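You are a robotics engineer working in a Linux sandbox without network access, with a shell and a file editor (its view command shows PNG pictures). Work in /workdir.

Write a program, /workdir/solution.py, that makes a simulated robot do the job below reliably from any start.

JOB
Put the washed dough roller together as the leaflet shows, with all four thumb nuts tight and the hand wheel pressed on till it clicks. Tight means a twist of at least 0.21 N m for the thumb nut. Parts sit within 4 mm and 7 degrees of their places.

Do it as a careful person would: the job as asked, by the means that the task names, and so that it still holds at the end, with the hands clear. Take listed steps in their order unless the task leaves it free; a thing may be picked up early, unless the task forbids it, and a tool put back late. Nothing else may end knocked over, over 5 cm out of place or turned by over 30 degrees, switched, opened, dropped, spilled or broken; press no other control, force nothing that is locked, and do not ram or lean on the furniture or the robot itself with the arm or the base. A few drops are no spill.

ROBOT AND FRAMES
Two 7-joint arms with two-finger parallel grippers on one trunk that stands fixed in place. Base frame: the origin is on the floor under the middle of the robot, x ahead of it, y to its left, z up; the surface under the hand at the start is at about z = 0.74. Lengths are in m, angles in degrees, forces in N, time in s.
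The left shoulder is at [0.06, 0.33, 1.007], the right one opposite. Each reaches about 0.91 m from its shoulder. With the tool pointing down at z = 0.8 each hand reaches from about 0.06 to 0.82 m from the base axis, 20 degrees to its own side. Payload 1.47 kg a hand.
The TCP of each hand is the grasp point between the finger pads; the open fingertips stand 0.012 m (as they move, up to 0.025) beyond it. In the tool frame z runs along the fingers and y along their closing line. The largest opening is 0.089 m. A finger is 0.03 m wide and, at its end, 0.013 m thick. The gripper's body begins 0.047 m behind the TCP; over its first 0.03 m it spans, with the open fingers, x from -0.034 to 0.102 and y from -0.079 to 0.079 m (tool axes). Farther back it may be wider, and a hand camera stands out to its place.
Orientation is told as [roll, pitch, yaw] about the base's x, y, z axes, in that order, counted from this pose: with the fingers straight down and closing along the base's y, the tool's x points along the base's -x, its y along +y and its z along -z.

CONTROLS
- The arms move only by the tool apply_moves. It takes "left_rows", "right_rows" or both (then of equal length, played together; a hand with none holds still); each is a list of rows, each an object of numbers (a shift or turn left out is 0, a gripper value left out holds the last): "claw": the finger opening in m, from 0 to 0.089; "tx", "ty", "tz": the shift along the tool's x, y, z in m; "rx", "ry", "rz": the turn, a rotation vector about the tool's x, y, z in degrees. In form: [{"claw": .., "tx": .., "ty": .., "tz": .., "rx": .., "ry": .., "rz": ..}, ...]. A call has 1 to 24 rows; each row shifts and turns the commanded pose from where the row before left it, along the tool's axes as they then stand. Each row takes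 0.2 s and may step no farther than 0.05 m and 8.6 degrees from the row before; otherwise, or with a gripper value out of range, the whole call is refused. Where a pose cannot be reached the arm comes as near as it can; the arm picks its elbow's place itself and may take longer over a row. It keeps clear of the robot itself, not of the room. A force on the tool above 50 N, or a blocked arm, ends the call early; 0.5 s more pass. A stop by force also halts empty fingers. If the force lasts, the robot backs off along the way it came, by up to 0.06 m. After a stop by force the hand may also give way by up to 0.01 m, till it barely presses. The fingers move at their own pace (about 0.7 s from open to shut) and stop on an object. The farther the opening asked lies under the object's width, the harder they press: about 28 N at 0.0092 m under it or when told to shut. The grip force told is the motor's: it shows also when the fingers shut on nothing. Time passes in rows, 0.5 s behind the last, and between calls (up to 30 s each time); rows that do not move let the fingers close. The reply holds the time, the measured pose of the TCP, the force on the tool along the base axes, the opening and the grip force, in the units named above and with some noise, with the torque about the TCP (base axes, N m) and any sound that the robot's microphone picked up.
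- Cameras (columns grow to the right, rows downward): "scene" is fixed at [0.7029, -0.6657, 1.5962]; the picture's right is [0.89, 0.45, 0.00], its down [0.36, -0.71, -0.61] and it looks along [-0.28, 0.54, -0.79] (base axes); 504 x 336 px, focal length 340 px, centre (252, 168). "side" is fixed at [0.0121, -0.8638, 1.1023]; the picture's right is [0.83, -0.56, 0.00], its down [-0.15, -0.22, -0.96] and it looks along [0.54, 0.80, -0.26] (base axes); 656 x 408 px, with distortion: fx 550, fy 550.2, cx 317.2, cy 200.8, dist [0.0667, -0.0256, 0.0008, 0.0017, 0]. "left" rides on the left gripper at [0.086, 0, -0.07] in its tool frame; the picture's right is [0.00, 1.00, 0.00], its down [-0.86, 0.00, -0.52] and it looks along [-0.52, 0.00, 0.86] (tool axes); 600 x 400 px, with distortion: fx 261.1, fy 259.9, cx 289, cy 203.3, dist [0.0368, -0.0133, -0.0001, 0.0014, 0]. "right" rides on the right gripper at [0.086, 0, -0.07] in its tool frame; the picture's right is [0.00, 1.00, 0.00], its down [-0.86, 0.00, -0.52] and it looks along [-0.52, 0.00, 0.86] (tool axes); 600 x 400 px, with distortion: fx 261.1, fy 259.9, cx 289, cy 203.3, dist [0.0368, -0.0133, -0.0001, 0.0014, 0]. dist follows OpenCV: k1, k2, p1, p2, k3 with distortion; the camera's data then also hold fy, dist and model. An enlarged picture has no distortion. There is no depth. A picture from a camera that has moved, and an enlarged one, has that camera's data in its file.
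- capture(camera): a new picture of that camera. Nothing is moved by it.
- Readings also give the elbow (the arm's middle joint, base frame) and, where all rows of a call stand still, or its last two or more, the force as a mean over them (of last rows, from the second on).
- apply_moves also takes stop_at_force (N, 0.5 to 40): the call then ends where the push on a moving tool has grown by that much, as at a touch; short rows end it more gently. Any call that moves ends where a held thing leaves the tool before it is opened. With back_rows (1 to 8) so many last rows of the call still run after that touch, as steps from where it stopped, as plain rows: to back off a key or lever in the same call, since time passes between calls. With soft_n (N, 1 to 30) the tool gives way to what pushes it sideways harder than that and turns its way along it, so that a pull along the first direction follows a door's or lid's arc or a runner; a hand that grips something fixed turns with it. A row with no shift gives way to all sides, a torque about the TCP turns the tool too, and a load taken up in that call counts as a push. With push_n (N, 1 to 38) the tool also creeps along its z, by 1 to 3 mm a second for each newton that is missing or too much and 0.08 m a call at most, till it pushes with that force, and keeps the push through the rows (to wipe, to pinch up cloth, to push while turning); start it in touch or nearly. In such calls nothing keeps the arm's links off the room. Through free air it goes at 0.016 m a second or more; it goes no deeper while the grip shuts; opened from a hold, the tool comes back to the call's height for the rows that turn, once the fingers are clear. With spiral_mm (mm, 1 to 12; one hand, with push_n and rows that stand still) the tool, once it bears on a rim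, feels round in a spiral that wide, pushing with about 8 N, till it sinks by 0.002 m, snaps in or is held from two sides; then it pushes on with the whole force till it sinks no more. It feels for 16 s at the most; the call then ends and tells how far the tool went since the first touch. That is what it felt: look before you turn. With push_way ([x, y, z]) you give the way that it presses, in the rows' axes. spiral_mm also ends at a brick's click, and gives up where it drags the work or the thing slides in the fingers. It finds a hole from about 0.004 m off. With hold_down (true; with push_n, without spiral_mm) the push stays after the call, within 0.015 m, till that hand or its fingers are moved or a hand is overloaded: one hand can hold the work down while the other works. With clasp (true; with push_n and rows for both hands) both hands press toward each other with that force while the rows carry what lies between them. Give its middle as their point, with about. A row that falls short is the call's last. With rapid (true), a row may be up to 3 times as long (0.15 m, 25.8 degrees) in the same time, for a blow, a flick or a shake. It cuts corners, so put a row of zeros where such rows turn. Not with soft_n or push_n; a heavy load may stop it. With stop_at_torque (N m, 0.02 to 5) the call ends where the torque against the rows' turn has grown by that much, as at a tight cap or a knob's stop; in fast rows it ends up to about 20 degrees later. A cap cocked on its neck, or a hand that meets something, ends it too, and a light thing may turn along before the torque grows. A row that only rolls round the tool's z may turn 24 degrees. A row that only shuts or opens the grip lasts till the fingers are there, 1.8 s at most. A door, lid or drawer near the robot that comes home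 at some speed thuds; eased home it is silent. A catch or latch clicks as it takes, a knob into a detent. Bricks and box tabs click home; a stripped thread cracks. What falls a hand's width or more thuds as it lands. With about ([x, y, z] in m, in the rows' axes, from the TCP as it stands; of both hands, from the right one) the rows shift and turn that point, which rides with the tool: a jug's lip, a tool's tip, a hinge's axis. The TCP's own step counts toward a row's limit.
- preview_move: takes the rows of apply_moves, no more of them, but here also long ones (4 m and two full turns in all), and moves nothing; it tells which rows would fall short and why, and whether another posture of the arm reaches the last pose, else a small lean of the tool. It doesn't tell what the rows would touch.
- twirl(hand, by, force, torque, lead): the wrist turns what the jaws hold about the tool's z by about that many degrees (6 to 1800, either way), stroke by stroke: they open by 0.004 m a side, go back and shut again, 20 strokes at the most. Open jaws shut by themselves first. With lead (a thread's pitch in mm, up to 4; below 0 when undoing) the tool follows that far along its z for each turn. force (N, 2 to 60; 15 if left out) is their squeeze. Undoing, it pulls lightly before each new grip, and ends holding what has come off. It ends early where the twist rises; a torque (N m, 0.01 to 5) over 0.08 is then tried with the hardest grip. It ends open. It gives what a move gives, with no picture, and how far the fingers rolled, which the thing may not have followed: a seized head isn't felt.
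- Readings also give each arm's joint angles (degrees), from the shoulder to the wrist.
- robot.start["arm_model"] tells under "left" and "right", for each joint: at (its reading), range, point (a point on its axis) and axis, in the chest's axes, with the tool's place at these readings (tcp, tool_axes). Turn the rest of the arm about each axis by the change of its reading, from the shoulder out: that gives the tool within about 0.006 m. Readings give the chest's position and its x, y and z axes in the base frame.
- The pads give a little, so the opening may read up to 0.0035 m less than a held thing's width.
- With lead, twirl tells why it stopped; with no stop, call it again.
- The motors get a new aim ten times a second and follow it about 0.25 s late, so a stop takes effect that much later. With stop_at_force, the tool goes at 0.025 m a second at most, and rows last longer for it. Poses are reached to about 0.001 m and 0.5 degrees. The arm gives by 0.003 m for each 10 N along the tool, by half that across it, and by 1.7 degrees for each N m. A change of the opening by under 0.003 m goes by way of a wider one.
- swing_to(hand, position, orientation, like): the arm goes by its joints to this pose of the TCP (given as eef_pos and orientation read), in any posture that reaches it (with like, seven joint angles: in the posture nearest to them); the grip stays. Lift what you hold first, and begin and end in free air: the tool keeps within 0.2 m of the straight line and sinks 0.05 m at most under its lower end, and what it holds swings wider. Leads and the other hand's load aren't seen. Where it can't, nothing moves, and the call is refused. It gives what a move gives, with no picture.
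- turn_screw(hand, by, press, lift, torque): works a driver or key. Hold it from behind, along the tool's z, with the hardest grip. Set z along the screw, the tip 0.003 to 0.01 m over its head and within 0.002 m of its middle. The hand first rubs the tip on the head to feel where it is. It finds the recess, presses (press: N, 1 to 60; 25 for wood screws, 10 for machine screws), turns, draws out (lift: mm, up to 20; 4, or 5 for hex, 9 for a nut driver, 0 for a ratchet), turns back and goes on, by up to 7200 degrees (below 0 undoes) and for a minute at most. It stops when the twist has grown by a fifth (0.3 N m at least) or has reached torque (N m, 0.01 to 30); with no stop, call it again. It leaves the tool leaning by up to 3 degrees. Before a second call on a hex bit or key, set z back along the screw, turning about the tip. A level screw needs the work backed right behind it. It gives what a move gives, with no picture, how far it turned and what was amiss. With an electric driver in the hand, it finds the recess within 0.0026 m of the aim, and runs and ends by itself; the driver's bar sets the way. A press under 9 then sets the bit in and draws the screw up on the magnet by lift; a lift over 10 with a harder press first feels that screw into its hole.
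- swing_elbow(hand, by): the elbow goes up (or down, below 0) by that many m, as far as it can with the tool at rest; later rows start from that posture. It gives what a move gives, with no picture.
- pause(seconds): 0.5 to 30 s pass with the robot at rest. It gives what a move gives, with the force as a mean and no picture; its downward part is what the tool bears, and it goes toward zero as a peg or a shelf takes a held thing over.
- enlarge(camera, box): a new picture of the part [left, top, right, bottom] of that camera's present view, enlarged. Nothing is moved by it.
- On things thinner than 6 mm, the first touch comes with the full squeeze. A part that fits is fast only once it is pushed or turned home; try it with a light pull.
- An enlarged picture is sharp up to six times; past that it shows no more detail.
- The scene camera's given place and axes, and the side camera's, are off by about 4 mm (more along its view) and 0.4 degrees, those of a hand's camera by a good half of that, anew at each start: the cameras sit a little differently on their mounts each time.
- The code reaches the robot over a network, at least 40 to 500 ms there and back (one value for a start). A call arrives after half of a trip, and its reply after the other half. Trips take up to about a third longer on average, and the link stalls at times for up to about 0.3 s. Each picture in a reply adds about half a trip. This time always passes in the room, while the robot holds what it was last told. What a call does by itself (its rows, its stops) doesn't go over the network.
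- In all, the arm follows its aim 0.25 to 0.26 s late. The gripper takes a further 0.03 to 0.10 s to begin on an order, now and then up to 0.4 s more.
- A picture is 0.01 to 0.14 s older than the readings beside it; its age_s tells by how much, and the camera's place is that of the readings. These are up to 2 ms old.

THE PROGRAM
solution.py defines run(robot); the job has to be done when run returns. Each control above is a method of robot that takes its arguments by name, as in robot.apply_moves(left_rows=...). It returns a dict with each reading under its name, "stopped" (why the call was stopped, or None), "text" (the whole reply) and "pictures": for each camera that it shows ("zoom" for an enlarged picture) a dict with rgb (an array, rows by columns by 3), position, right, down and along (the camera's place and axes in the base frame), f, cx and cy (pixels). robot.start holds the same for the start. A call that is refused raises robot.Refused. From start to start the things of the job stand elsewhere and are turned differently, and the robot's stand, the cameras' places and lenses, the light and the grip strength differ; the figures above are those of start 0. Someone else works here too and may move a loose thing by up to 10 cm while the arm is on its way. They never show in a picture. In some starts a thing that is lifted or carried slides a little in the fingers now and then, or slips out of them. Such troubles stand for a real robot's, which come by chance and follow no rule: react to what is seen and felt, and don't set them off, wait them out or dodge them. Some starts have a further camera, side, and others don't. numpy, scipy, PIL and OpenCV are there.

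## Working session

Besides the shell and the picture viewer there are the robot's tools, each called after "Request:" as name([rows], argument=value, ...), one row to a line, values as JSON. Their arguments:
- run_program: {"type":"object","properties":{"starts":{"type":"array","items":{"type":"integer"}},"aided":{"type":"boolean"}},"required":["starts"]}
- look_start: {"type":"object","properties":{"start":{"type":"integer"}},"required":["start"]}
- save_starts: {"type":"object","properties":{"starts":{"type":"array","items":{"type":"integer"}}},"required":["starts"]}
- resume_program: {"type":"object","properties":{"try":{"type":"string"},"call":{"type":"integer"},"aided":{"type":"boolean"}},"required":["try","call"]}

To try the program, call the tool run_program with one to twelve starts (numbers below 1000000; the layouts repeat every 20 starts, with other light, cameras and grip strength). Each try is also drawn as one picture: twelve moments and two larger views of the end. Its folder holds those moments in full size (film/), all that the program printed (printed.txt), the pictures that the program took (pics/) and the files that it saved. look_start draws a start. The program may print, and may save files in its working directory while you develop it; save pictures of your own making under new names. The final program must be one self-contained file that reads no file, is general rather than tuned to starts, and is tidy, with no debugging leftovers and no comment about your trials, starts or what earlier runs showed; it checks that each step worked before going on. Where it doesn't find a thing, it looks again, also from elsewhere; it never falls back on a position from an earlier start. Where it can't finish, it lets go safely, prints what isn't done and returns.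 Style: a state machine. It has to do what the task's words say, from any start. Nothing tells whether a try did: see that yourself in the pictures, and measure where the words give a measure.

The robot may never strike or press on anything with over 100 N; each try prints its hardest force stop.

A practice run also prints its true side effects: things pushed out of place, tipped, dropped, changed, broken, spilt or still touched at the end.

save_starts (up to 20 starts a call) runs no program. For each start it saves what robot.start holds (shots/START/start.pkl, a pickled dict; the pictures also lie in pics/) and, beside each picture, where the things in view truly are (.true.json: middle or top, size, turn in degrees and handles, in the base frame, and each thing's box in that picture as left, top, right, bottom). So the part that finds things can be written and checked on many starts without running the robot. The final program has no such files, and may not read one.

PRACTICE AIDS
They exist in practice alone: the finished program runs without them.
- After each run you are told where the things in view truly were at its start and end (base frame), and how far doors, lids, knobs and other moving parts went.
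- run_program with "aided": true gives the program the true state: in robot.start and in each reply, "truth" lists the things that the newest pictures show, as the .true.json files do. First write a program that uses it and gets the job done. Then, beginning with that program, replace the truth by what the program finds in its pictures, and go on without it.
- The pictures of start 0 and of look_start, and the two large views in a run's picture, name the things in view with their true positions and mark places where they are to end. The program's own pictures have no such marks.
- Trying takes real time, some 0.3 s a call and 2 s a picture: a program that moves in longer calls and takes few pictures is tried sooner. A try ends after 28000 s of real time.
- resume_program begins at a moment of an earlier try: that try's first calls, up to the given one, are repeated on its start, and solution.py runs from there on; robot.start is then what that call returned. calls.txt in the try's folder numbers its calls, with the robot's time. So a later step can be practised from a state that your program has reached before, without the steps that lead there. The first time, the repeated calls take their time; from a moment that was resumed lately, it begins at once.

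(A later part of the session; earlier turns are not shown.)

```bash
cd /workdir && ls runs | tail -30 && wc -l src/*.py
```

```text
024_start77
024_start78
025_start117
025_start118
026_start120
026_start124
026_start130
026_start139
027_start200
027_start201
027_start202
027_start203
027_start204
027_start205
027_start206
027_start207
028_start208
028_start209
028_start210
028_start211
028_start212
028_start213
028_start214
028_start215
029_start228
029_start229
029_start230
029_start231
029_start234
029_start235
   116 src/00_head.py
   134 src/10_shapes.py
   288 src/11_parts.py
   176 src/20_arm.py
   136 src/30_camera.py
   203 src/32_fit.py
   208 src/34_find.py
    77 src/36_relief.py
   216 src/40_scene.py
   147 src/45_plan.py
   530 src/50_job.py
  2231 total
```

```bash
cd /workdir && cat src/50_job.py
```

```text
# ------------------------------------------------------------------ the job

class State(enum.Enum):
    """Each state is carried out by the method of Assembly that bears its name."""
    SURVEY = "find the base and the parts"
    CHOOSE = "choose the next part and look at it closely"
    PLAN = "choose the hand, the grip and the seat"
    CLEAR = "move a neighbour out of the part's way"
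    PICK = "take the part"
    CARRY = "bring it before its seat"
    INSERT = "slide it in"
    TIGHTEN = "run a nut down and tighten it"
    PRESS = "press the wheel on"
    RELEASE = "let go"
    CHECK = "see that the part sits right"
    SET_DOWN = "put the part on the table"
    RECOVER = "get clear after trouble"
    FINISH = "take the hands away"
    END = "return"


# Rounds of survey views for the left arm: the point looked at (x, and y from the base), yaw, tilt.
# The right arm's are their mirror images.
SURVEYS = [
    [((0.50, 0.32), 90, -10), ((0.52, 0.28), 190, -10), ((0.50, 0.0), 270, 0), ((0.47, 0.0), 150, 5), ((0.58, 0.0), 30, 15)],
    [((0.62, 0.36), 80, 8), ((0.42, 0.38), 150, -8), ((0.40, 0.12), 240, -5), ((0.56, 0.02), 200, -5), ((0.66, 0.14), 50, 12)],
    [((0.44, 0.44), 100, 0), ((0.64, 0.30), 200, -12), ((0.62, 0.18), 285, 10), ((0.42, -0.05), 220, 5), ((0.48, 0.12), 60, -5)],
]
# Where, in mm from the aim, one try after the other feels for a part's way in.
PROBES = [(0, 0)] * 3 + [(1.5, 0), (-1.5, 0), (0, 1.5), (0, -1.5), (2, 2), (-2, -2), (2, -2), (-2, 2)]
MOST_TROUBLES = 10  # for one part; setting it down to change the grip counts as one
STROKE, NUT_TORQUE = 300, 0.30
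WHEEL_HOME_PUSH, MOST_WHEEL_PUSH = 4, 17


class Assembly:
    """The state machine that works through the leaflet."""

    def __init__(self, robot):
        self.robot, self.scene = robot, Scene()
        self.arms = [Arm(robot, side) for side in ("left", "right")]
        self.arm, self.todo = self.arms[0], list(LEAFLET)
        self.part = self.plan_made = self.grip = self.goal = self.aim = None
        self.close_views, self.surveys, self.troubles = [], 0, 0
        self.left_at = None  # how far short of its seat the part was left, while that is still to be checked
        self.fast = False

    def run(self):
        state = State.SURVEY
        while state is not State.END:
            try:
                state = getattr(self, state.name.lower())()
            except (Trouble, self.robot.Refused) as trouble:
                print(f"Trouble in trying to {state.value}: {trouble}")
                state = self.after_trouble(state, trouble)
        for name, count in collections.Counter(step.kind.name for step in self.todo).items():
            print(f"Not done: {count} x {name}")
        if not self.todo:
            print("The dough roller is put together.")

    def after_trouble(self, state, trouble):
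        self.troubles += 1
        if state is State.FINISH or self.troubles > MOST_TROUBLES + 3:
            return State.END
        if isinstance(trouble, Dropped):
            self.part.at, self.grip = self.arm.now @ inverse(self.grip.at), None
            offset = self.part.at[:3, 3] - self.goal.at[:3, 3]
            if self.goal.step and np.linalg.norm(np.cross(offset, self.out())) < 0.03:
                self.left_at = min(offset @ self.out(), self.goal.step.entry)
        if isinstance(trouble, Dropped) or state in (State.PICK, State.CHECK):
            self.scene.mishap = self.part
        if self.left_at is not None:
            self.grip = None
        return State.SET_DOWN if self.grip and state is not State.SET_DOWN else State.RECOVER

    # -------------------------------------------------------------- moves and looks that the states share

    def home(self, arm):
        middle = self.scene.base.at[1, 3] if self.scene.base else 0.0
        place = pose((0.24, min(middle + 0.45, 0.5) if arm.sign > 0 else -0.5, 1.08))
        return upright_tool(place[:3, 3], arm.bearing(place) + 180 + np.clip(arm.roll, -60, 60))

    def work_with(self, arm):
        """Takes the other hand out of this one's way."""
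        for other in self.arms:
            if other is not arm and apart(other.now, self.home(other))[0] > 0.12:
                self.cross(other, self.home(other))
        self.arm = arm

    def travel(self, arm, goal, claw=None):
        self.work_with(arm)
        self.cross(arm, goal, claw)

    def cross(self, arm, goal, claw=None):
        """Takes the hand up, across and down to the goal; on the way the fingers go to the opening `claw`."""
        raised, over = self.scene.relief().route(arm, goal, self.moving_points(arm, claw))
        stopped = raised is not arm.now and arm.move(*arm.line(arm.now, raised))
        self.check_hold()
        stopped = stopped or arm.swing(over)
        self.check_hold()
        if over is not goal:
            stopped = stopped or arm.move(*arm.line(arm.now, goal), claw=claw)
            self.check_hold()
        if stopped or (np.array(apart(arm.now, goal)) > (0.012, 5)).any():
            arm.shunned.append(goal)
            raise Trouble(f"the {arm.side} hand did not get there ({stopped or 'out of reach'})")
        if claw and abs(arm.width - claw) > 0.0012:
            arm.fingers(claw)

    def moving_points(self, arm, claw=None):
        """Points, in the tool frame, all over the hand and what it holds."""
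        load = [carry(inverse(self.grip.at), self.part.kind.shape.points)] if self.grip else []
        return np.vstack([*hand_skin(hand_at(arm.width), hand_at(claw or arm.width)), *load])[::2]

    def check_hold(self):
        if self.grip and self.arm.width < self.grip.width - 0.0045:
            raise Dropped(f"the {self.part.kind.name} has left the fingers")

    def look_at(self, thing, count, avoid=()):
        """Close views of a thing, by the hand at work unless the other one is much nearer."""
        views = []
        for arm in sorted(self.arms, key=lambda arm: np.linalg.norm(thing.middle - arm.shoulder) - 0.15 * (arm is self.arm)):
            for tool in vantages(arm, thing, self.scene, count - len(views), [*avoid, *views]):
                with contextlib.suppress(Trouble):
                    self.travel(arm, tool)
                    views.append(arm.camera.take(thing.surroundings(0.025)))
        if not views:
            raise Trouble(f"there is no good look at the {thing.kind.name}")
        return views

    def out(self):
        return self.scene.base.at[:3, :3] @ self.goal.step.out if self.goal.step else Z

    def short_of(self, tool):
        return (self.arm.now[:3, 3] - tool[:3, 3]) @ self.out()

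    # -------------------------------------------------------------- finding

    def look_round(self, middle):
        """The next round of survey views."""
        outlooks, self.surveys, views = SURVEYS[self.surveys % len(SURVEYS)], self.surveys + 1, []
        for arm in sorted(self.arms, key=lambda arm: arm is not self.arm):
            for (x, y), yaw, tilt in outlooks:
                tool = arm.pulled_in(looking_at(np.array([x, middle + arm.sign * y, TABLE]), arm.sign * yaw, 0.40, tilt))
                if has_room(arm, tool, self.scene.relief()):
                    with contextlib.suppress(Trouble):
                        self.travel(arm, tool, claw=WIDEST)
                        views.append(arm.camera.take())
        return views

    def survey(self):
        scene, first = self.scene, [arm.camera.first for arm in self.arms]
        views = [] if self.surveys else first
        for _ in range(2):
            views = views + self.look_round(scene.base.at[1, 3] if scene.base else red_middle(first))
            scene.read(views, collections.Counter(step.kind for step in self.todo))
            if len(scene.loose) == len(self.todo) and all(thing.exact or thing.kind.patch for thing in scene.loose):
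                break
        scene.loose.sort(key=lambda thing: np.linalg.norm(thing.middle - scene.base.middle))
        if not scene.fitted:
            self.choose_wheel_side()
        return State.CHOOSE

    def choose_wheel_side(self):
        """The base is the same both ways round: the wheel goes to the end where it is easier to press on."""
        scene, costs = self.scene, []
        wheels = [thing for thing in scene.loose if thing.kind is WHEEL] or [scene.base]
        nearest = min(self.arms, key=lambda arm: np.linalg.norm(wheels[0].middle - arm.shoulder))
        scene.fitted = LEAFLET[:-1]
        planner = Planner(self.arms, scene, Thing(WHEEL, UPRIGHT))
        scene.fitted = []
        for same in BASE.symmetries:
            seat = seat_of(LEAFLET[-1], Thing(BASE, scene.base.at @ same))
            costs.append(min(grip.cost + planner.stance(arm, seat, grip, RELEASE_ROOM).cost + 5 * (arm is not nearest)
                             for grip in WHEEL.grips for arm in self.arms))
        scene.base.at = scene.base.at @ BASE.symmetries[np.argmin(costs)]

    def inspect(self, thing):
        """Finds out how a part lies; returns the close views of it, or none if it is not there."""
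        self.scene.blanks.append(thing.middle)
        views = self.look_at(thing, 2)
        found = self.scene.orient(thing, views)
        if found.support < 0.42 or found.weakest < 0.2:
            return []
        self.scene.blanks.pop()
        thing.at, thing.exact = found.at, True
        return views

    def choose(self):
        if not self.todo or self.troubles > MOST_TROUBLES:
            return State.FINISH
        kind = self.todo[0].kind
        self.part = next((thing for thing in self.scene.loose if thing.kind is kind), None)
        if not self.part:
            raise Trouble(f"no {kind.name} is to be seen")
        for other in self.scene.neighbours(self.part):
            if not other.exact:
                self.inspect(other)
        unsure = kind.patch or self.troubles or not self.part.exact
        self.close_views = self.inspect(self.part) if unsure else []
        if unsure and not self.close_views:
            raise Trouble(f"the {kind.name} is not where it was seen")
        return State.PLAN

    def adopt_plan(self, seats):
        """Takes on the best plan that the robot confirms, if there is one; with no seats, one for a lay-by."""
        for _ in range(8):
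            planner = Planner(self.arms, self.scene, self.part)
            plan = planner.plan(on_table(self.part.at), seats or planner.lay_bys(), seats and self.left_at is None)
            if not plan.arm:
                break
            take, put = plan.pick.tool, planner.stance(plan.arm, plan.goal, plan.grip, RELEASE_ROOM).tool
            self.work_with(plan.arm)
            if plan.arm.can_reach(take, put):
                self.plan_made, self.goal = plan, plan.goal
                return True
            plan.arm.shunned.append(put if plan.arm.can_reach(take) else take)
        return False

    def plan(self):
        steps = [step for step in self.todo if step.kind is self.part.kind] if self.left_at is None else [self.goal.step]
        if self.adopt_plan([seat_of(step, self.scene.base) for step in steps]):
            return State.PICK
        if self.left_at is not None:
            raise Trouble(f"there is no way to take the {self.part.kind.name} again")
        return State.CLEAR

    def clear(self):
        name, self.close_views = self.part.kind.name, []
        for self.part in self.scene.neighbours(self.part):
            if self.part.exact and self.adopt_plan([]):
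                return State.PICK
        raise Trouble(f"there is no way to bring the {name} to its seat")

    # -------------------------------------------------------------- handling

    def pick(self):
        plan, part, scene = self.plan_made, self.part, self.scene
        arm, grip, shape = plan.arm, plan.grip, part.kind.shape
        back = way_off(plan.pick.tool)
        self.travel(arm, moved(plan.pick.tool, 0.055 * back), claw=plan.pick.opening)
        view, others, lever = arm.camera.take(), scene.bodies(part), part.at[:3, 3] - part.middle
        loose = freedom(0.0012, 3, lever=lever) if self.close_views else freedom((0.002, 0.002, 0.0005), (0.3, 0.3, 1.5), lever=lever)
        found = fit(shape, part.at, [view, *self.close_views], others, loose)
        if fit(shape, found.at, [view], others, 0.4 * loose, wide=False).support < 0.2:
            raise Trouble(f"the {part.kind.name} is no longer there")
        tool, part.at = found.at @ inverse(part.at) @ plan.pick.tool, found.at
        stopped = arm.move(moved(tool, 0.05 * back), moved(tool, 0.008 * back), step=0.01, stop_at_force=5)
        stopped = stopped or arm.move(tool, step=0.0025, stop_at_force=5)
        if stopped and apart(arm.now, tool)[0] > 0.005:
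            arm.shunned.append(tool)
            scene.bumps.append(tool)
            raise Trouble(f"the fingers met something on their way to the {part.kind.name}")
        if not stopped:
            arm.settle(tool, 0.001)
        off = (inverse(tool) @ arm.now)[:3, 3] * (1, 0, 1)
        arm.fingers(0)
        if abs(arm.width - grip.width) > 0.004:
            arm.fingers(plan.pick.opening)
            raise Trouble(f"the fingers did not close on the {part.kind.name} as they should")
        self.grip = Grip(inverse(part.at) @ tool @ pose(off), grip.width)
        scene.loose.remove(part)
        if self.left_at is not None:
            self.take_aim(staying=True)
            return State.PRESS if part.kind is WHEEL else State.INSERT
        aside = Relief(scene.fitted_bodies(scene.base.at)).way_out(shape, part.at)
        if aside.any():
            arm.move(moved(arm.now, 0.002 * Z), moved(arm.now, 0.002 * Z + aside), step=0.004, stop_at_force=8)
        arm.move(moved(arm.now, 0.025 * Z), step=0.007)
        self.check_hold()
        return State.CARRY if self.goal.step else State.SET_DOWN

    def take_aim(self, staying=False):
        """Works out how the hand must stand at the goal, with the part as it now lies in the fingers."""
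        if self.goal.step:
            self.goal = seat_of(self.goal.step, self.scene.base)
        planner = Planner(self.arms, self.scene, self.part, 0.003, staying)
        self.aim = planner.stance(self.arm, self.goal, self.grip, RELEASE_ROOM)
        if self.aim.tool is None:
            raise Trouble(f"the {self.part.kind.name} cannot be brought home in this grip")

    def measure(self):
        """One look shows how the part lies in the fingers, and that the base has stayed where it was."""
        view, shape, base = self.arm.camera.take(), self.part.kind.shape, self.scene.base
        start = view.tool @ inverse(self.grip.at)
        lever, across = start[:3, 3] - carry(view.tool, 0.015 * Z), view.tool[:3, 1]
        crosswise = unit(np.cross(across, carry(start, self.part.kind.core) - view.eye[:3, 3]))
        axes = np.array([crosswise, across, np.cross(crosswise, across)]).T
        narrow = freedom((0.001, 0.0002, 0.0004), (0.2, 1, 0.2), axes, lever)
        wide = freedom((0.007, 0.0003, 0.005), (0.5, 10, 0.5), axes, lever)
        held = steady_or_shifted(shape, start, [view], [], narrow, wide)
        pads = view.tool @ shift(z=0.015)
        far_off = best_of(fit(shape, pads @ shift(x) @ turn(Y, degrees) @ inverse(pads) @ start, [view], [], wide)
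                          for x in (-0.03, -0.015, 0, 0.015, 0.03) for degrees in (-40, -20, 0, 20, 40))
        if far_off.support > max(0.55, 1.2 * held.support + 0.03):
            held = far_off
        if held.support < 0.3:
            raise Trouble(f"it is not clear how the {self.part.kind.name} lies in the fingers")
        self.grip = Grip(inverse(held.at) @ view.tool, self.grip.width)
        found = steady_or_shifted(BASE.shape, base.at, [view], self.scene.bodies()[1:] + [(shape, held.at)],
                                  freedom((0.0003, 0.0003, 0.0001), (0, 0, 0.1)), Scene.BASE_FREEDOM)
        if found.count > 30 and found.support < 0.15:
            raise Trouble("the base is no longer where it was")
        if found.support > 0.5 and (np.array(apart(found.at, base.at)) > (0.0015, 1)).any():
            base.at = found.at

    def carry(self):
        """Keeps the part low for as long as the way is free, so that it has no long fall if it slips."""
        self.take_aim()
        low = self.scene.relief().last_low(self.arm, self.aim.tool, self.moving_points(self.arm))
        if np.linalg.norm((low - self.arm.now)[:2, 3]) > 0.05 and self.arm.strain(low) < np.inf:
            self.travel(self.arm, low)
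        for _ in range(3):
            self.travel(self.arm, moved(self.aim.tool, self.goal.waiting))
            self.measure()
            self.take_aim(staying=True)
            if (np.array(apart(self.arm.now, moved(self.aim.tool, self.goal.waiting))) < (0.006, 4)).all():
                return State.INSERT
        raise Trouble(f"the {self.part.kind.name} keeps shifting in the fingers")

    def push(self, seat, force):
        """Moves in toward the seat till the force grows by that much; slowly where a touch is to be expected."""
        step, depths = self.goal.step, [self.short_of(seat)]
        end = step.short - 0.004 * step.out[2]
        while depths[-1] > end:
            near = min(abs(depths[-1] - step.entry), abs(depths[-1] - step.short)) < 0.012
            depths.append(max(depths[-1] - (0.002 if near else 0.008), end))
        self.arm.move(*(moved(seat, depth * self.out()) for depth in depths[1:] or [end]), stop_at_force=force)
        self.check_hold()

    def insert(self):
        arm, step, out = self.arm, self.goal.step, self.out()
        across, arm.heard, self.fast = self.scene.base.at[:3, 1], "", False
        for first, second in PROBES:
            seat = moved(self.aim.tool, 0.001 * (first * across + second * np.cross(out, across)))
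            mouth = moved(seat, (step.entry + 0.004) * out)
            stopped = arm.move(moved(seat, self.goal.waiting) if self.short_of(mouth) > 0.02 else mouth, mouth,
                               step=0.01, stop_at_force=5)
            self.check_hold()
            if stopped:
                raise Trouble(f"the {step.kind.name} met something on the way to its seat")
            self.left_at = None
            arm.settle(mouth, along=out)
            self.push(seat, 5)
            if self.short_of(seat) < max(step.entry - 0.008, step.short + 0.003) and self.work_in(seat):
                self.left_at = step.short
                return {NUT: State.TIGHTEN, WHEEL: State.PRESS}.get(step.kind, State.RELEASE)
            if not self.draw_out(seat, np.clip(arm.force @ out, 0, 25) + 12):
                return State.RELEASE
            self.measure()
            self.take_aim(staying=True)
        raise Trouble(f"the {step.kind.name} does not go in")

    def work_in(self, seat):
        """Eases a part that has begun to go in but binds, giving way to what pushes it sideways."""
        arm, out = self.arm, self.out()
        for force in (7, 10, 13, 16):
            if self.short_of(seat) < self.goal.step.short + 0.0025:
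                return True
            sideways = arm.force - (arm.force @ out) * out
            seat = moved(seat, np.clip(0.0003 * sideways, -0.001, 0.001))
            arm.move(moved(seat, (self.short_of(seat) + 0.003) * out))
            self.push(seat, force)
        return self.short_of(seat) < self.goal.step.short + 0.0025

    def tighten(self):
        """Runs the nut down stroke by stroke, with the hand upright over the rod, then twists it tight."""
        arm, seat = self.arm, self.goal.at
        down = (seat @ NUT.grips[0].at)[:3, 3]

        def centred():
            return upright_tool(down + self.left_at * Z, lean_and_yaw(arm.now)[1])

        if not self.grip or (np.array(apart(arm.now, centred())) > (0.0025, 2.5)).any():
            if self.grip:
                self.let_go()
            arm = min(self.arms, key=lambda arm: np.linalg.norm(down - arm.shoulder) - 0.1 * (arm is self.arm))
            start = upright_tool(down + self.left_at * Z, arm.bearing(seat) + 180 + 130)
            self.travel(arm, moved(start, 0.04 * Z), claw=0.044)
            if arm.move(start, step=0.01, stop_at_force=5):
                raise Trouble("the fingers met something on their way to the nut")
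            arm.settle(start, 0.001)
        self.grip = None
        for _ in range(14):
            degrees = max(arm.roll + STROKE / 2, 10)
            count = int(degrees / 24) + 1
            sink = min(THREAD_PITCH * degrees / 360, self.left_at)
            stopped = arm.play([{"claw": 0.025}] + [{"rz": degrees / count, "tz": sink / count}] * count, stop_at_torque=0.12)
            if arm.width < 0.026:
                raise Trouble("the nut is not on its rod")
            if stopped:
                arm.read(self.robot.twirl(hand=arm.side, by=360, force=15, torque=NUT_TORQUE, lead=1000 * THREAD_PITCH))
                self.fast = "torque" in (arm.reply["stopped"] or "")
                if self.fast:
                    return State.RELEASE
            self.left_at -= sink
            degrees = STROKE / 2 - arm.roll
            count = int(abs(degrees) / 24) + 1
            arm.play([{"claw": 0.038}] + [{"rz": -degrees / count}] * count)
            arm.settle(centred(), 0.001)
        raise Trouble("the nut does not get tight")

    def press(self):
        """Pushes the wheel on, a millimetre at a time, till it has clicked and bears on its stop."""
        arm, out, free = self.arm, self.out(), self.arm.force
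        push = 0.0
        while self.short_of(self.aim.tool) > -0.005 and push < (WHEEL_HOME_PUSH if clicked(arm) else MOST_WHEEL_PUSH):
            arm.play([dict(zip(("tx", "ty", "tz"), (-0.001 * out @ arm.now[:3, :3]).tolist()))] + [{"tx": 0.0}] * 2)
            self.check_hold()
            push = (arm.force - free) @ out
        self.fast = clicked(arm)
        if not self.fast and self.draw_out(self.aim.tool, max(push, 0) + 6):
            raise Trouble("the wheel did not click")
        return State.RELEASE

    def draw_out(self, seat, force):
        """Takes the part back out of its way in; where it sticks, it is to be left."""
        depth, goal = self.short_of(seat), moved(seat, (self.goal.step.entry + 0.01) * self.out())
        loosened = moved(self.arm.now, 0.004 * self.out())
        stuck = self.arm.move(*self.arm.between(self.arm.now, loosened, 0.001), goal, step=0.005, stop_at_force=force)
        self.check_hold()
        self.left_at = depth if stuck else None
        return not stuck

    def let_go(self):
        """Opens the fingers just enough, and lifts the hand off."""
        arm, self.grip = self.arm, None
        if arm.width < self.aim.opening - 0.002:
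            arm.fingers(self.aim.opening)
        off = moved(arm.now, 0.02 * way_off(arm.now))
        height = max(self.aim.tool[2, 3] + self.goal.waiting[2] - 0.01, off[2, 3] + 0.01)
        arm.move(*arm.between(arm.now, off, 0.005), at_height(off, height), step=0.03)

    def release(self):
        self.let_go()
        return State.CHECK

    def check(self):
        """Looks for the part in its seat, and failing that on the way into it."""
        step, scene, part, views = self.goal.step, self.scene, self.part, []
        seat, out = scene.base.at @ step.seat, self.out()
        part.at = moved(seat, max(self.left_at, 0) * out if not self.fast else 0 * Z)
        loose = freedom((0.0015, 0.0015, 0.003), 2, seat[:3, :3], part.at[:3, 3] - part.middle)
        if part not in scene.loose:
            scene.loose.insert(0, part)
        for depths in ([0], np.arange(0, step.entry + 0.006, 0.005)):
            views += self.look_at(part, 2, views)
            found = best_of([steady_or_shifted(step.kind.shape, moved(seat, depth * out), views, scene.bodies(part),
                                               0.2 * loose, loose) for depth in depths])
            seated = found.support > 0.3 and (np.array(apart(found.at, seat)) < (0.0035, 6)).all()
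            if seated and (self.fast or step.kind not in (NUT, WHEEL)):
                return self.tick_off(step)
        if step.kind is NUT:
            found = either_way_up(NUT.shape, found, views, scene.bodies(part))
        part.at, self.left_at, self.close_views = found.at, max((found.at[:3, 3] - seat[:3, 3]) @ out, 0), views[-2:]
        self.troubles += 1
        if found.support < 0.42 or self.troubles > MOST_TROUBLES:
            self.left_at = None
            scene.loose.remove(part)
            raise Trouble(f"the {step.kind.name} is not in its seat")
        if step.kind is NUT and part.at[2, 2] < 0:
            self.left_at = None
        elif step.kind is NUT and self.left_at < step.short + 0.003:
            scene.loose.remove(part)
            return State.TIGHTEN
        return State.PLAN

    def tick_off(self, step):
        self.scene.loose.remove(self.part)
        self.scene.fitted.append(step)
        self.todo.remove(step)
        self.troubles, self.left_at, self.fast = 0, None, False
        for arm in self.arms:
            arm.shunned = []
        return State.CHOOSE

    def set_down(self):
        """Puts the part on the planned lay-by; after trouble, back where it came from or on any lay-by."""
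        arm, planned = self.arm, not self.goal.step
        if not planned:
            planner = Planner(self.arms, self.scene, self.part)
            spots = [on_table(self.part.at)] + planner.lay_bys()
            self.goal = min(spots, key=lambda spot: planner.stance(arm, spot, self.grip, RELEASE_ROOM).cost
                            + (spot is not spots[0]))
        self.take_aim()
        self.travel(arm, moved(self.aim.tool, self.goal.waiting))
        if not arm.move(moved(self.aim.tool, 0.01 * Z), step=0.01, stop_at_force=3):
            arm.move(moved(self.aim.tool, -0.012 * Z), step=0.002, stop_at_force=3)
        self.check_hold()
        self.part.at = arm.now @ inverse(self.grip.at)
        self.scene.loose.insert(0, self.part)
        self.let_go()
        self.troubles += planned
        return State.CHOOSE if planned else State.RECOVER

    def recover(self):
        """Leaves the hands empty and raised, for a new look."""
        arm = self.arm
        if self.grip:
            arm.move(at_height(arm.now, TABLE), step=0.004, stop_at_force=3)
            arm.fingers(min(self.grip.width + 0.012, WIDEST))
            self.grip = None
        elif self.left_at is not None and arm.width < self.aim.opening - 0.002:
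            arm.fingers(self.aim.opening)
        raised = at_height(arm.now, max(TABLE + 0.27, arm.now[2, 3] + 0.01))
        arm.move(*arm.line(arm.now, arm.pulled_in(raised)), step=0.02)
        if self.troubles > MOST_TROUBLES:
            return State.FINISH
        return State.SURVEY if self.left_at is None else State.CHECK

    def finish(self):
        self.travel(self.arm, self.home(self.arm))
        return State.END


def clicked(arm):
    return "snap" in arm.heard or "click" in arm.heard


def red_middle(views):
    """About how far to the left the base's red plate lies."""
    chart = Chart(views, (0.2, -0.4), (0.8, 0.5), 0.005)
    red = cv2.blur(chart.colour(RED, TABLE + PLATE_TOP), (31, 31))
    return chart.places(np.unravel_index(red.argmax(), red.shape)[::-1])[1] if red.max() > 0.15 else 0.0


def run(robot):
    Assembly(robot).run()
```

```bash
cd /workdir && for s in 228 229 230 231 234 235; do echo == $s; grep -n "check top bar\|left the fingers\|DROP" runs/029_start$s/log.txt | cut -c1-220 | head -20; done; cat dev/shim.py; cat dev/rec.py
```

```text
== 228
38:   78.8   120 #35 TROUBLE carry Dropped('the side frame has left the fingers')
300:  393.6   521 #198 TROUBLE carry Dropped('the gap block has left the fingers')
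514:  680.0   862 #348 TROUBLE carry Dropped('the feed table has left the fingers')
665:  896.6  1115 #467 TROUBLE carry Dropped('the top block has left the fingers')
801: 1100.0  1376 #579 TROUBLE carry Dropped('the top bar has left the fingers')
859: 1197.1  1505 #634   fit check top bar v[156, 157] sup 0.77 n 354 d[ 0.3 -0.7  0.5] r[0.7 0.2 0.1] 
860: 1197.1  1505 #634   fit check top bar v[156, 157] sup 0.77 n 354 d[ 0.3 -0.6  0.5] r[ 1.1 -0.   0.1] 
891: 1233.6  1553 #655   fit check top bar v[160, 161] sup 0.83 n 296 d[ 1.1  0.1 -0.1] r[-0.   0.1  0.2] 
892: 1233.6  1553 #655   fit check top bar v[160, 161] sup 0.84 n 296 d[ 1.1  0.  -0.2] r[-0.   0.1  0.2] 
915: 1258.1  1582 #671 TROUBLE carry Dropped('the thumb nut has left the fingers')
1041: 1464.8  1964 #772 TROUBLE carry Dropped('the thumb nut has left the fingers')
1335: 2018.1  3012 #1017 TROUBLE carry Dropped('the hand wheel has left the fingers')
== 229
40:   89.7   111 #36 TROUBLE carry Dropped('the side frame has left the fingers')
315:  491.5   674 #219 TROUBLE carry Dropped('the gap block has left the fingers')
434:  690.2   899 #317 TROUBLE carry Dropped('the feed table has left the fingers')
599:  920.4  1161 #441 TROUBLE carry Dropped('the top block has left the fingers')
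765: 1201.2  1511 #583 TROUBLE carry Dropped('the top bar has left the fingers')
772: 1208.9  1519 #589   fit check top bar v[156, 157] sup 0.45 n 350 d[-0.3 -0.9 -0.2] r[ 0.4 -0.1 -0.1] 
773: 1208.9  1519 #589   fit check top bar v[156, 157] sup 0.54 n 340 d[ 0.1 -0.4 -4.6] r[ 7.3 -4.1  0. ] 
807: 1252.8  1570 #613   fit check top bar v[160, 161] sup 0.78 n 354 d[ 0.8 -0.1  0.2] r[0.1 0.3 0.3] 
808: 1252.8  1570 #613   fit check top bar v[160, 161] sup 0.78 n 354 d[ 0.9 -0.1  0.1] r[0.2 0.3 0.4] 
831: 1279.1  1596 #629 TROUBLE carry Dropped('the thumb nut has left the fingers')
935: 1490.9  1977 #720 TROUBLE carry Dropped('the thumb nut has left the fingers')
1196: 1993.5  2948 #928 TROUBLE carry Dropped('the hand wheel has left the fingers')
== 230
41:   74.9   128 #39 TROUBLE carry Dropped('the side frame has left the fingers')
626:  857.4  1126 #477 TROUBLE carry Dropped('the feed table has left the fingers')
812: 1114.9  1461 #626 TROUBLE carry Dropped('the top block has left the fingers')
1041: 1435.1  1914 #823 TROUBLE carry Dropped('the top bar has left the fingers')
1048: 1440.6  1924 #829   fit check top bar v[223, 224] sup 0.45 n 339 d[-0.3  0.6 -1.1] r[ 0.   0.1 -0.1] 
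1049: 1440.6  1924 #829   fit check top bar v[223, 224] sup 0.43 n 289 d[-0.4  0.6 -3.1] r[-0.2  0.2 -0.1] 
1082: 1473.8  1978 #852   fit check top bar v[227, 228] sup 0.58 n 406 d[ 0.7 -0.2  0.7] r[ 2.3 -0.6  0.2] 
1083: 1473.8  1978 #852   fit check top bar v[227, 228] sup 0.75 n 399 d[ 1.  -1.  -1.1] r[-0.3  0.1  0. ] 
1105: 1497.3  2012 #867 TROUBLE carry Dropped('the thumb nut has left the fingers')
1255: 1761.5  2456 #1009 TROUBLE carry Dropped('the thumb nut has left the fingers')
== 231
38:   75.0   118 #35 TROUBLE carry Dropped('the side frame has left the fingers')
261:  304.0   427 #162 TROUBLE carry Dropped('the gap block has left the fingers')
374:  457.0   623 #254 TROUBLE carry Dropped('the feed table has left the fingers')
533:  660.4   878 #372 TROUBLE carry Dropped('the top block has left the fingers')
606:  765.9  1004 #436 TROUBLE set_down Dropped('the top block has left the fingers')
680:  873.5  1126 #499 TROUBLE carry Dropped('the top bar has left the fingers')
687:  879.9  1133 #505   fit check top bar v[135, 136] sup 0.45 n 354 d[-0.3 -0.2 -0.3] r[0.  0.3 0.2] 
688:  879.9  1133 #505   fit check top bar v[135, 136] sup 0.49 n 370 d[-0.3 -0.3 -2.5] r[-0.2  0.3  0.3] 
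724:  921.1  1199 #531   fit check top bar v[139, 140] sup 0.80 n 354 d[-0.2 -0.6  0.4] r[ 0.6 -0.2  0.5] 
725:  921.1  1199 #531   fit check top bar v[139, 140] sup 0.80 n 354 d[-0.2 -0.6  0.4] r[ 0.7 -0.3  0.5] 
749:  952.0  1241 #548 TROUBLE carry Dropped('the thumb nut has left the fingers')
989: 1325.1  1869 #738 TROUBLE carry Dropped('the thumb nut has left the fingers')
1148: 1607.2  2446 #873 TROUBLE carry Dropped('the hand wheel has left the fingers')
== 234
38:   70.8   120 #35 TROUBLE carry Dropped('the side frame has left the fingers')
194:  294.5   421 #158 TROUBLE carry Dropped('the gap block has left the fingers')
362:  547.9   744 #303 TROUBLE carry Dropped('the feed table has left the fingers')
570:  805.5  1050 #464 TROUBLE carry Dropped('the top block has left the fingers')
650:  923.4  1203 #533 TROUBLE carry Dropped('the top bar has left the fingers')
686:  991.2  1293 #569 TROUBLE set_down Dropped('the top bar has left the fingers')
748: 1082.8  1430 #627   fit check top bar v[164, 165] sup 0.77 n 302 d[-0.2 -0.7  0.2] r[ 0.2 -0.1  0.2] 
749: 1082.8  1430 #627   fit check top bar v[164, 165] sup 0.78 n 302 d[-0.2 -0.7  0.2] r[0.2 0.2 0.2] 
782: 1117.7  1485 #650   fit check top bar v[168, 169] sup 0.83 n 354 d[-0.2 -0.3  0.8] r[ 0.3 -0.2 -0. ] 
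783: 1117.7  1485 #650   fit check top bar v[168, 169] sup 0.83 n 354 d[-0.1 -0.3  0.8] r[ 0.3 -1.5 -0.1] 
807: 1141.4  1514 #667 TROUBLE carry Dropped('the thumb nut has left the fingers')
930: 1330.0  1849 #765 TROUBLE carry Dropped('the thumb nut has left the fingers')
== 235
38:   84.6   104 #35 TROUBLE carry Dropped('the side frame has left the fingers')
228:  470.6   642 #195 TROUBLE carry Dropped('the gap block has left the fingers')
440:  840.9  1068 #375 TROUBLE carry Dropped('the feed table has left the fingers')
477:  913.9  1157 #413 TROUBLE carry Dropped('the feed table has left the fingers')
546: 1027.9  1305 #468 TROUBLE carry Dropped('the feed table has left the fingers')
698: 1249.5  1576 #582 TROUBLE carry Dropped('the top block has left the fingers')
839: 1449.2  1857 #687 TROUBLE carry Dropped('the top bar has left the fingers')
912: 1568.2  2042 #750   fit check top bar v[202, 203] sup 0.82 n 331 d[ 0.3  0.1 -0.9] r[-0.3  0.3 -0.1] 
913: 1568.2  2042 #750   fit check top bar v[202, 203] sup 0.82 n 331 d[ 0.3  0.1 -0.9] r[-0.5  0.6 -0.1] 
951: 1618.5  2135 #778   fit check top bar v[206, 207] sup 0.86 n 409 d[-0.4 -0.1 -1.1] r[ 0.6 -0.5  0.2] 
952: 1618.5  2135 #778   fit check top bar v[206, 207] sup 0.86 n 407 d[-0.4 -0.1 -1.3] r[ 0.8 -0.8  0.2] 
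975: 1647.5  2179 #794 TROUBLE carry Dropped('the thumb nut has left the fingers')
1142: 1968.5  2735 #940 TROUBLE carry Dropped('the thumb nut has left the fingers')


# ================= dev shim (logging only) =================
import pickle as _pk, time as _tm, sys as _sys, traceback as _tb, resource as _rs
np.set_printoptions(suppress=True, precision=1, linewidth=200)
_KINDS = (BASE, FRAME, STEEL_ROLLER, WOODEN_ROLLER, GAP_BLOCK, TOP_BLOCK, FEED_TABLE, BAR, NUT, WHEEL)
_S = dict(t=0.0, truth=[], n=0, t0=_tm.time(), job=None, pic=0, all={})
_log = open('log.txt', 'w'); _rec = open('rec.pkl', 'wb')
def _L(*a):
    print(f"{_S['t']:7.1f} {_tm.time()-_S['t0']:5.0f} #{_S['n']}", *a, file=_log, flush=True)
def _name(shape):
    for k in _KINDS:
        if k.shape is shape: return k.name
        if 'bulk' in k.__dict__ and k.bulk is shape: return 'bulk:' + k.name
def _vid(v):
    if not hasattr(v, 'vid'):
        v.vid = _S['pic'] = _S['pic'] + 1
        _pk.dump(('view', v.vid, dict(png=cv2.imencode('.jpg', v.rgb, [cv2.IMWRITE_JPEG_QUALITY, 98, cv2.IMWRITE_JPEG_SAMPLING_FACTOR, cv2.IMWRITE_JPEG_SAMPLING_FACTOR_444])[1].tobytes(), focal=v.focal, centre=v.centre, tool=v.tool, mount=v.camera.mount,
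                 cast=v.camera.cast, side=v.camera.arm.side, opening=2 * abs(v.hand[0].solids[0].corners[:, 1]).min())), _rec)
    return v.vid
def _err(name, at):
    k = [k for k in _KINDS if k.name == name][0]
    ts = [t for t in _S['truth'] if t['name'] == ('roller base' if k is BASE else name)]
    if not ts: return ''
    c = carry(at, k.shape.middle); t = min(ts, key=lambda t: np.linalg.norm(c - t['centre']))
    if np.linalg.norm(c - t['centre']) > .03: return 'err -'
    return f"err {1000*(c-t['centre'])} yaw {(heading(at)-t['yaw']+45)%90-45:.1f} tilt {np.degrees(np.arccos(np.clip(at[2,2],-1,1))):.1f}/{t['tilt']}"
class _Proxy:
    def __init__(s, r): s._r = r; s.Refused = r.Refused; s.start = r.start
    def __getattr__(s, name):
        f = getattr(s._r, name)
        def call(**kw):
            _S['n'] += 1
            try: r = f(**kw)
            except s.Refused as e:
                _L('   REFUSED', name, e, kw); raise
            _S['t'] = r.get('time_s', _S['t'])
            if r.get('truth') is not None and r.get('pictures'): _S['truth'] = r['truth']; _S['all'].update({(t['name'], tuple(np.round(t['centre'], 2))): t for t in r['truth']})
            h = 'left' if 'left_rows' in kw or kw.get('hand') == 'left' else 'right'
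            if name == 'preview_move':
                if 'fall short' in r['text']: _L('   preview', r['text'][:300])
            elif 'time_s' in r:
                rows = kw.get(h + '_rows', []); opts = {k: v for k, v in kw.items() if 'rows' not in k}
                extra = [l for l in r['text'].split('\n') if not l.startswith(('time_s', 'left_', 'right_', 'chest', 'left joints', 'right joints', 'truth'))]
                _L(f"     {h[0]} {len(rows)}r {opts or ''} p{np.array(r[h+'_eef_pos'])*1000} o{np.array(r[h+'_orientation'])} F{np.array(r.get(h+'_mean force', r[h+'_wrist_force']))} T{r[h+'_ft_torque']} w{r[h+'_width']*1000:.1f} e{np.array(r[h+'_elbow'])*100}", *extra, 'KEY heard' if r.get('heard') else '')
            if r.get('pictures') and name not in ('capture', 'enlarge'): _L('   (pictures in reply)', list(r['pictures']))
            return r
        return call
_fit = fit
def fit(shape, start, views, blockers, loose, wide=True):
    found = _fit(shape, start, views, blockers, loose, wide)
    who = _sys._getframe(1).f_code.co_name
    if who == "steady_or_shifted":
        who = "measure" if _sys._getframe(2).f_code.co_name == "measure" else "check"
    if who not in ('take_on', 'orient', 'find_large', 'calibrate', '<genexpr>', 'find_astray', 'take_on'):
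        ids = [_vid(v) for v in views]
        _pk.dump(('fit', who, _S['n'], _name(shape), start, ids, [(_name(s), a) for s, a in blockers], loose, wide, (found.at, found.support, found.count), _S['truth']), _rec); _rec.flush()
        tw = twist_between(start, found.at)
        _L(f"  fit {who} {_name(shape)} v{ids if len(ids)<5 else len(ids)} sup {found.support:.2f} n {found.count} d{1000*(carry(found.at,shape.middle)-carry(start,shape.middle))} r{np.degrees(tw[3:])}", _err(_name(shape), found.at))
    return found
_orient = Scene.orient
def _o(self, thing, views):
    t0 = _tm.process_time(); found = _orient(self, thing, views); ids = [_vid(v) for v in views]
    _pk.dump(('orient', _S['n'], thing.kind.name, thing.at, thing.exact, ids, [(_name(s), a) for s, a in self.bodies(thing)], (found.at, found.support, found.count), _S['truth']), _rec); _rec.flush()
    _L(f"  orient {thing.kind.name} v{ids} sup {found.support:.2f}/{found.weakest:.2f} n {found.count} d{1000*(carry(found.at,thing.kind.core)-thing.middle)} z{found.at[2,:3]*10}", _err(thing.kind.name, found.at), f'{_tm.process_time()-t0:.1f}s')
    return found
Scene.orient = _o
_read = Scene.read
def _r(self, views, wanted, *more):
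    _pk.dump(('survey', _S['n'], [_vid(v) for v in views], {k.name: n for k, n in wanted.items()}, self.base and self.base.at, [LEAFLET.index(s) for s in self.fitted]), _rec); _rec.flush()
    _read(self, views, wanted, *more)
    _pk.dump(('loose', [(t.kind.name, t.at, t.exact) for t in self.loose], list(_S['all'].values())), _rec); _S['all'] = {}
    _pk.dump(('ground', cv2.imencode('.png', self.ground.heights.view(np.uint16))[1].tobytes(), self.front), _rec)
    _L('  scene', [(t.kind.name, (t.middle * 1000).round().astype(int).tolist()) for t in [self.base] + self.loose], 'front', self.front)
Scene.read = _r
def _wrap(name):
    f = getattr(Assembly, name)
    def g(self):
        _L(name.upper(), self.part and self.part.kind.name); t0 = _tm.process_time()
        try: r = f(self)
        except Exception as e:
            _L('TROUBLE', name, repr(e)); raise
        if name == 'plan':
            p = self.plan_made
            _L(f"  plan {p.arm.side} cost {p.cost:.1f} grip p{p.grip.at[:3,3]*1000} z{p.grip.at[:3,2]} w{p.grip.width} open {p.pick.opening:.3f} pick {p.pick.cost:.1f} goal {p.goal.step.seat[:3,3]*1000 if p.goal.step else ('RELAY', p.goal.at[:3,3]*1000)} {_tm.process_time()-t0:.1f}s")
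        if name == 'choose' and globals().get('STOP_AFTER', 99) <= len(self.scene.fitted): return State.FINISH
        return r
    setattr(Assembly, name, g)
for _s in State:
    if _s is not State.END: _wrap(_s.name.lower())
def run(robot):
    try: Assembly(_Proxy(robot)).run()
    except Exception:
        _L(_tb.format_exc()); print(_tb.format_exc()[-900:])
    print(f"sim {_S['t']:.0f} s, real {_tm.time()-_S['t0']:.0f} s, cpu {_tm.process_time():.0f} s, {_S['n']} calls, {_rs.getrusage(0).ru_maxrss//1000} MB")
    _log.close(); _rec.close()
"""load rec.pkl of a run"""
exec(open('/workdir/dev/off.py').read())
class Rec:
    def __init__(s,run):
        s.run=run; s.raw={}; s.events=[]; s.cache={}
        f=open(f'/workdir/runs/{run}/rec.pkl','rb')
        while True:
            try: e=pickle.load(f)
            except Exception: break
            if e[0]=='view': s.raw[e[1]]=e[2]
            else: s.events.append(e)
    def view(s,i):
        d=s.raw[i]; v=View.__new__(View)
        v.camera=type('Cam',(),dict(mount=d['mount'],cast=d['cast'],side=d['side']))()
        v.rgb=cv2.imdecode(np.frombuffer(d['png'],np.uint8),1); v.focal=d['focal']; v.centre=d['centre']; v.tool=d['tool']
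        v.size=np.array(v.rgb.shape[1::-1]); v.matrix=np.vstack([np.c_[np.diag(v.focal),v.centre],Z]); v.hand=hand_at(d['opening']),v.tool; v.likenesses={}
        return v
    def fits(s,who=None,name=None):
        for e in s.events:
            if e[0]=='fit' and who in(None,e[1]) and (name is None or e[3] in name):
                yield types.SimpleNamespace(who=e[1],n=e[2],kind=KINDS[e[3]],start=e[4],ids=e[5],blockers=bodies_of(e[6]),loose=e[7],wide=e[8],at=e[9][0],support=e[9][1],count=e[9][2],truth=e[10])
    def orients(s):
        for e in s.events:
            if e[0]=='orient': yield types.SimpleNamespace(n=e[1],kind=KINDS[e[2]],start=e[3],exact=e[4],ids=e[5],blockers=bodies_of(e[6]),at=e[7][0],support=e[7][1],count=e[7][2],truth=e[8])
def bodies_of(l): return [(KINDS[n[5:]].bulk if n.startswith('bulk:') else KINDS[n].shape,a) for n,a in l]
def crop(v,shape,at,blockers=(),size=440,pad=.25,marks=True):
    px=v.project(carry(at,shape.corners)); lo,hi=px.min(0),px.max(0); lo=np.maximum(lo,0); hi=np.minimum(hi,v.size); c=(lo+hi)/2; h=max((hi-lo).max()*(.5+pad),10); k=size/(2*h)
    M=np.array([[k,0,size/2-k*c[0]],[0,k,size/2-k*c[1]]]); im=cv2.warpAffine(v.rgb,M,(size,size),flags=cv2.INTER_CUBIC)
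    m=Marks(v,shape,at,list(blockers),.002,2000)
    if m.count>=8 and marks:
        pl,w=m.match(np.zeros(m.count),0)
        for u,ww in zip(m.pixels@M[:,:2].T+M[:,2],w/np.maximum(m.weights,.01)): cv2.circle(im,(int(u[0]*16),int(u[1]*16)),20,(0,255,255) if ww>.3 else (255,0,255),-1,cv2.LINE_AA,4)
    return im
def truth_err(kind,at,truth):
    ts=[t for t in truth if KINDS.get(t['name']) is kind]; c=carry(at,kind.shape.middle)
    d=min([c-t['centre'] for t in ts],key=np.linalg.norm,default=np.ones(3))
    return d*1000 if np.linalg.norm(d)<.03 else np.full(3,np.nan)
```

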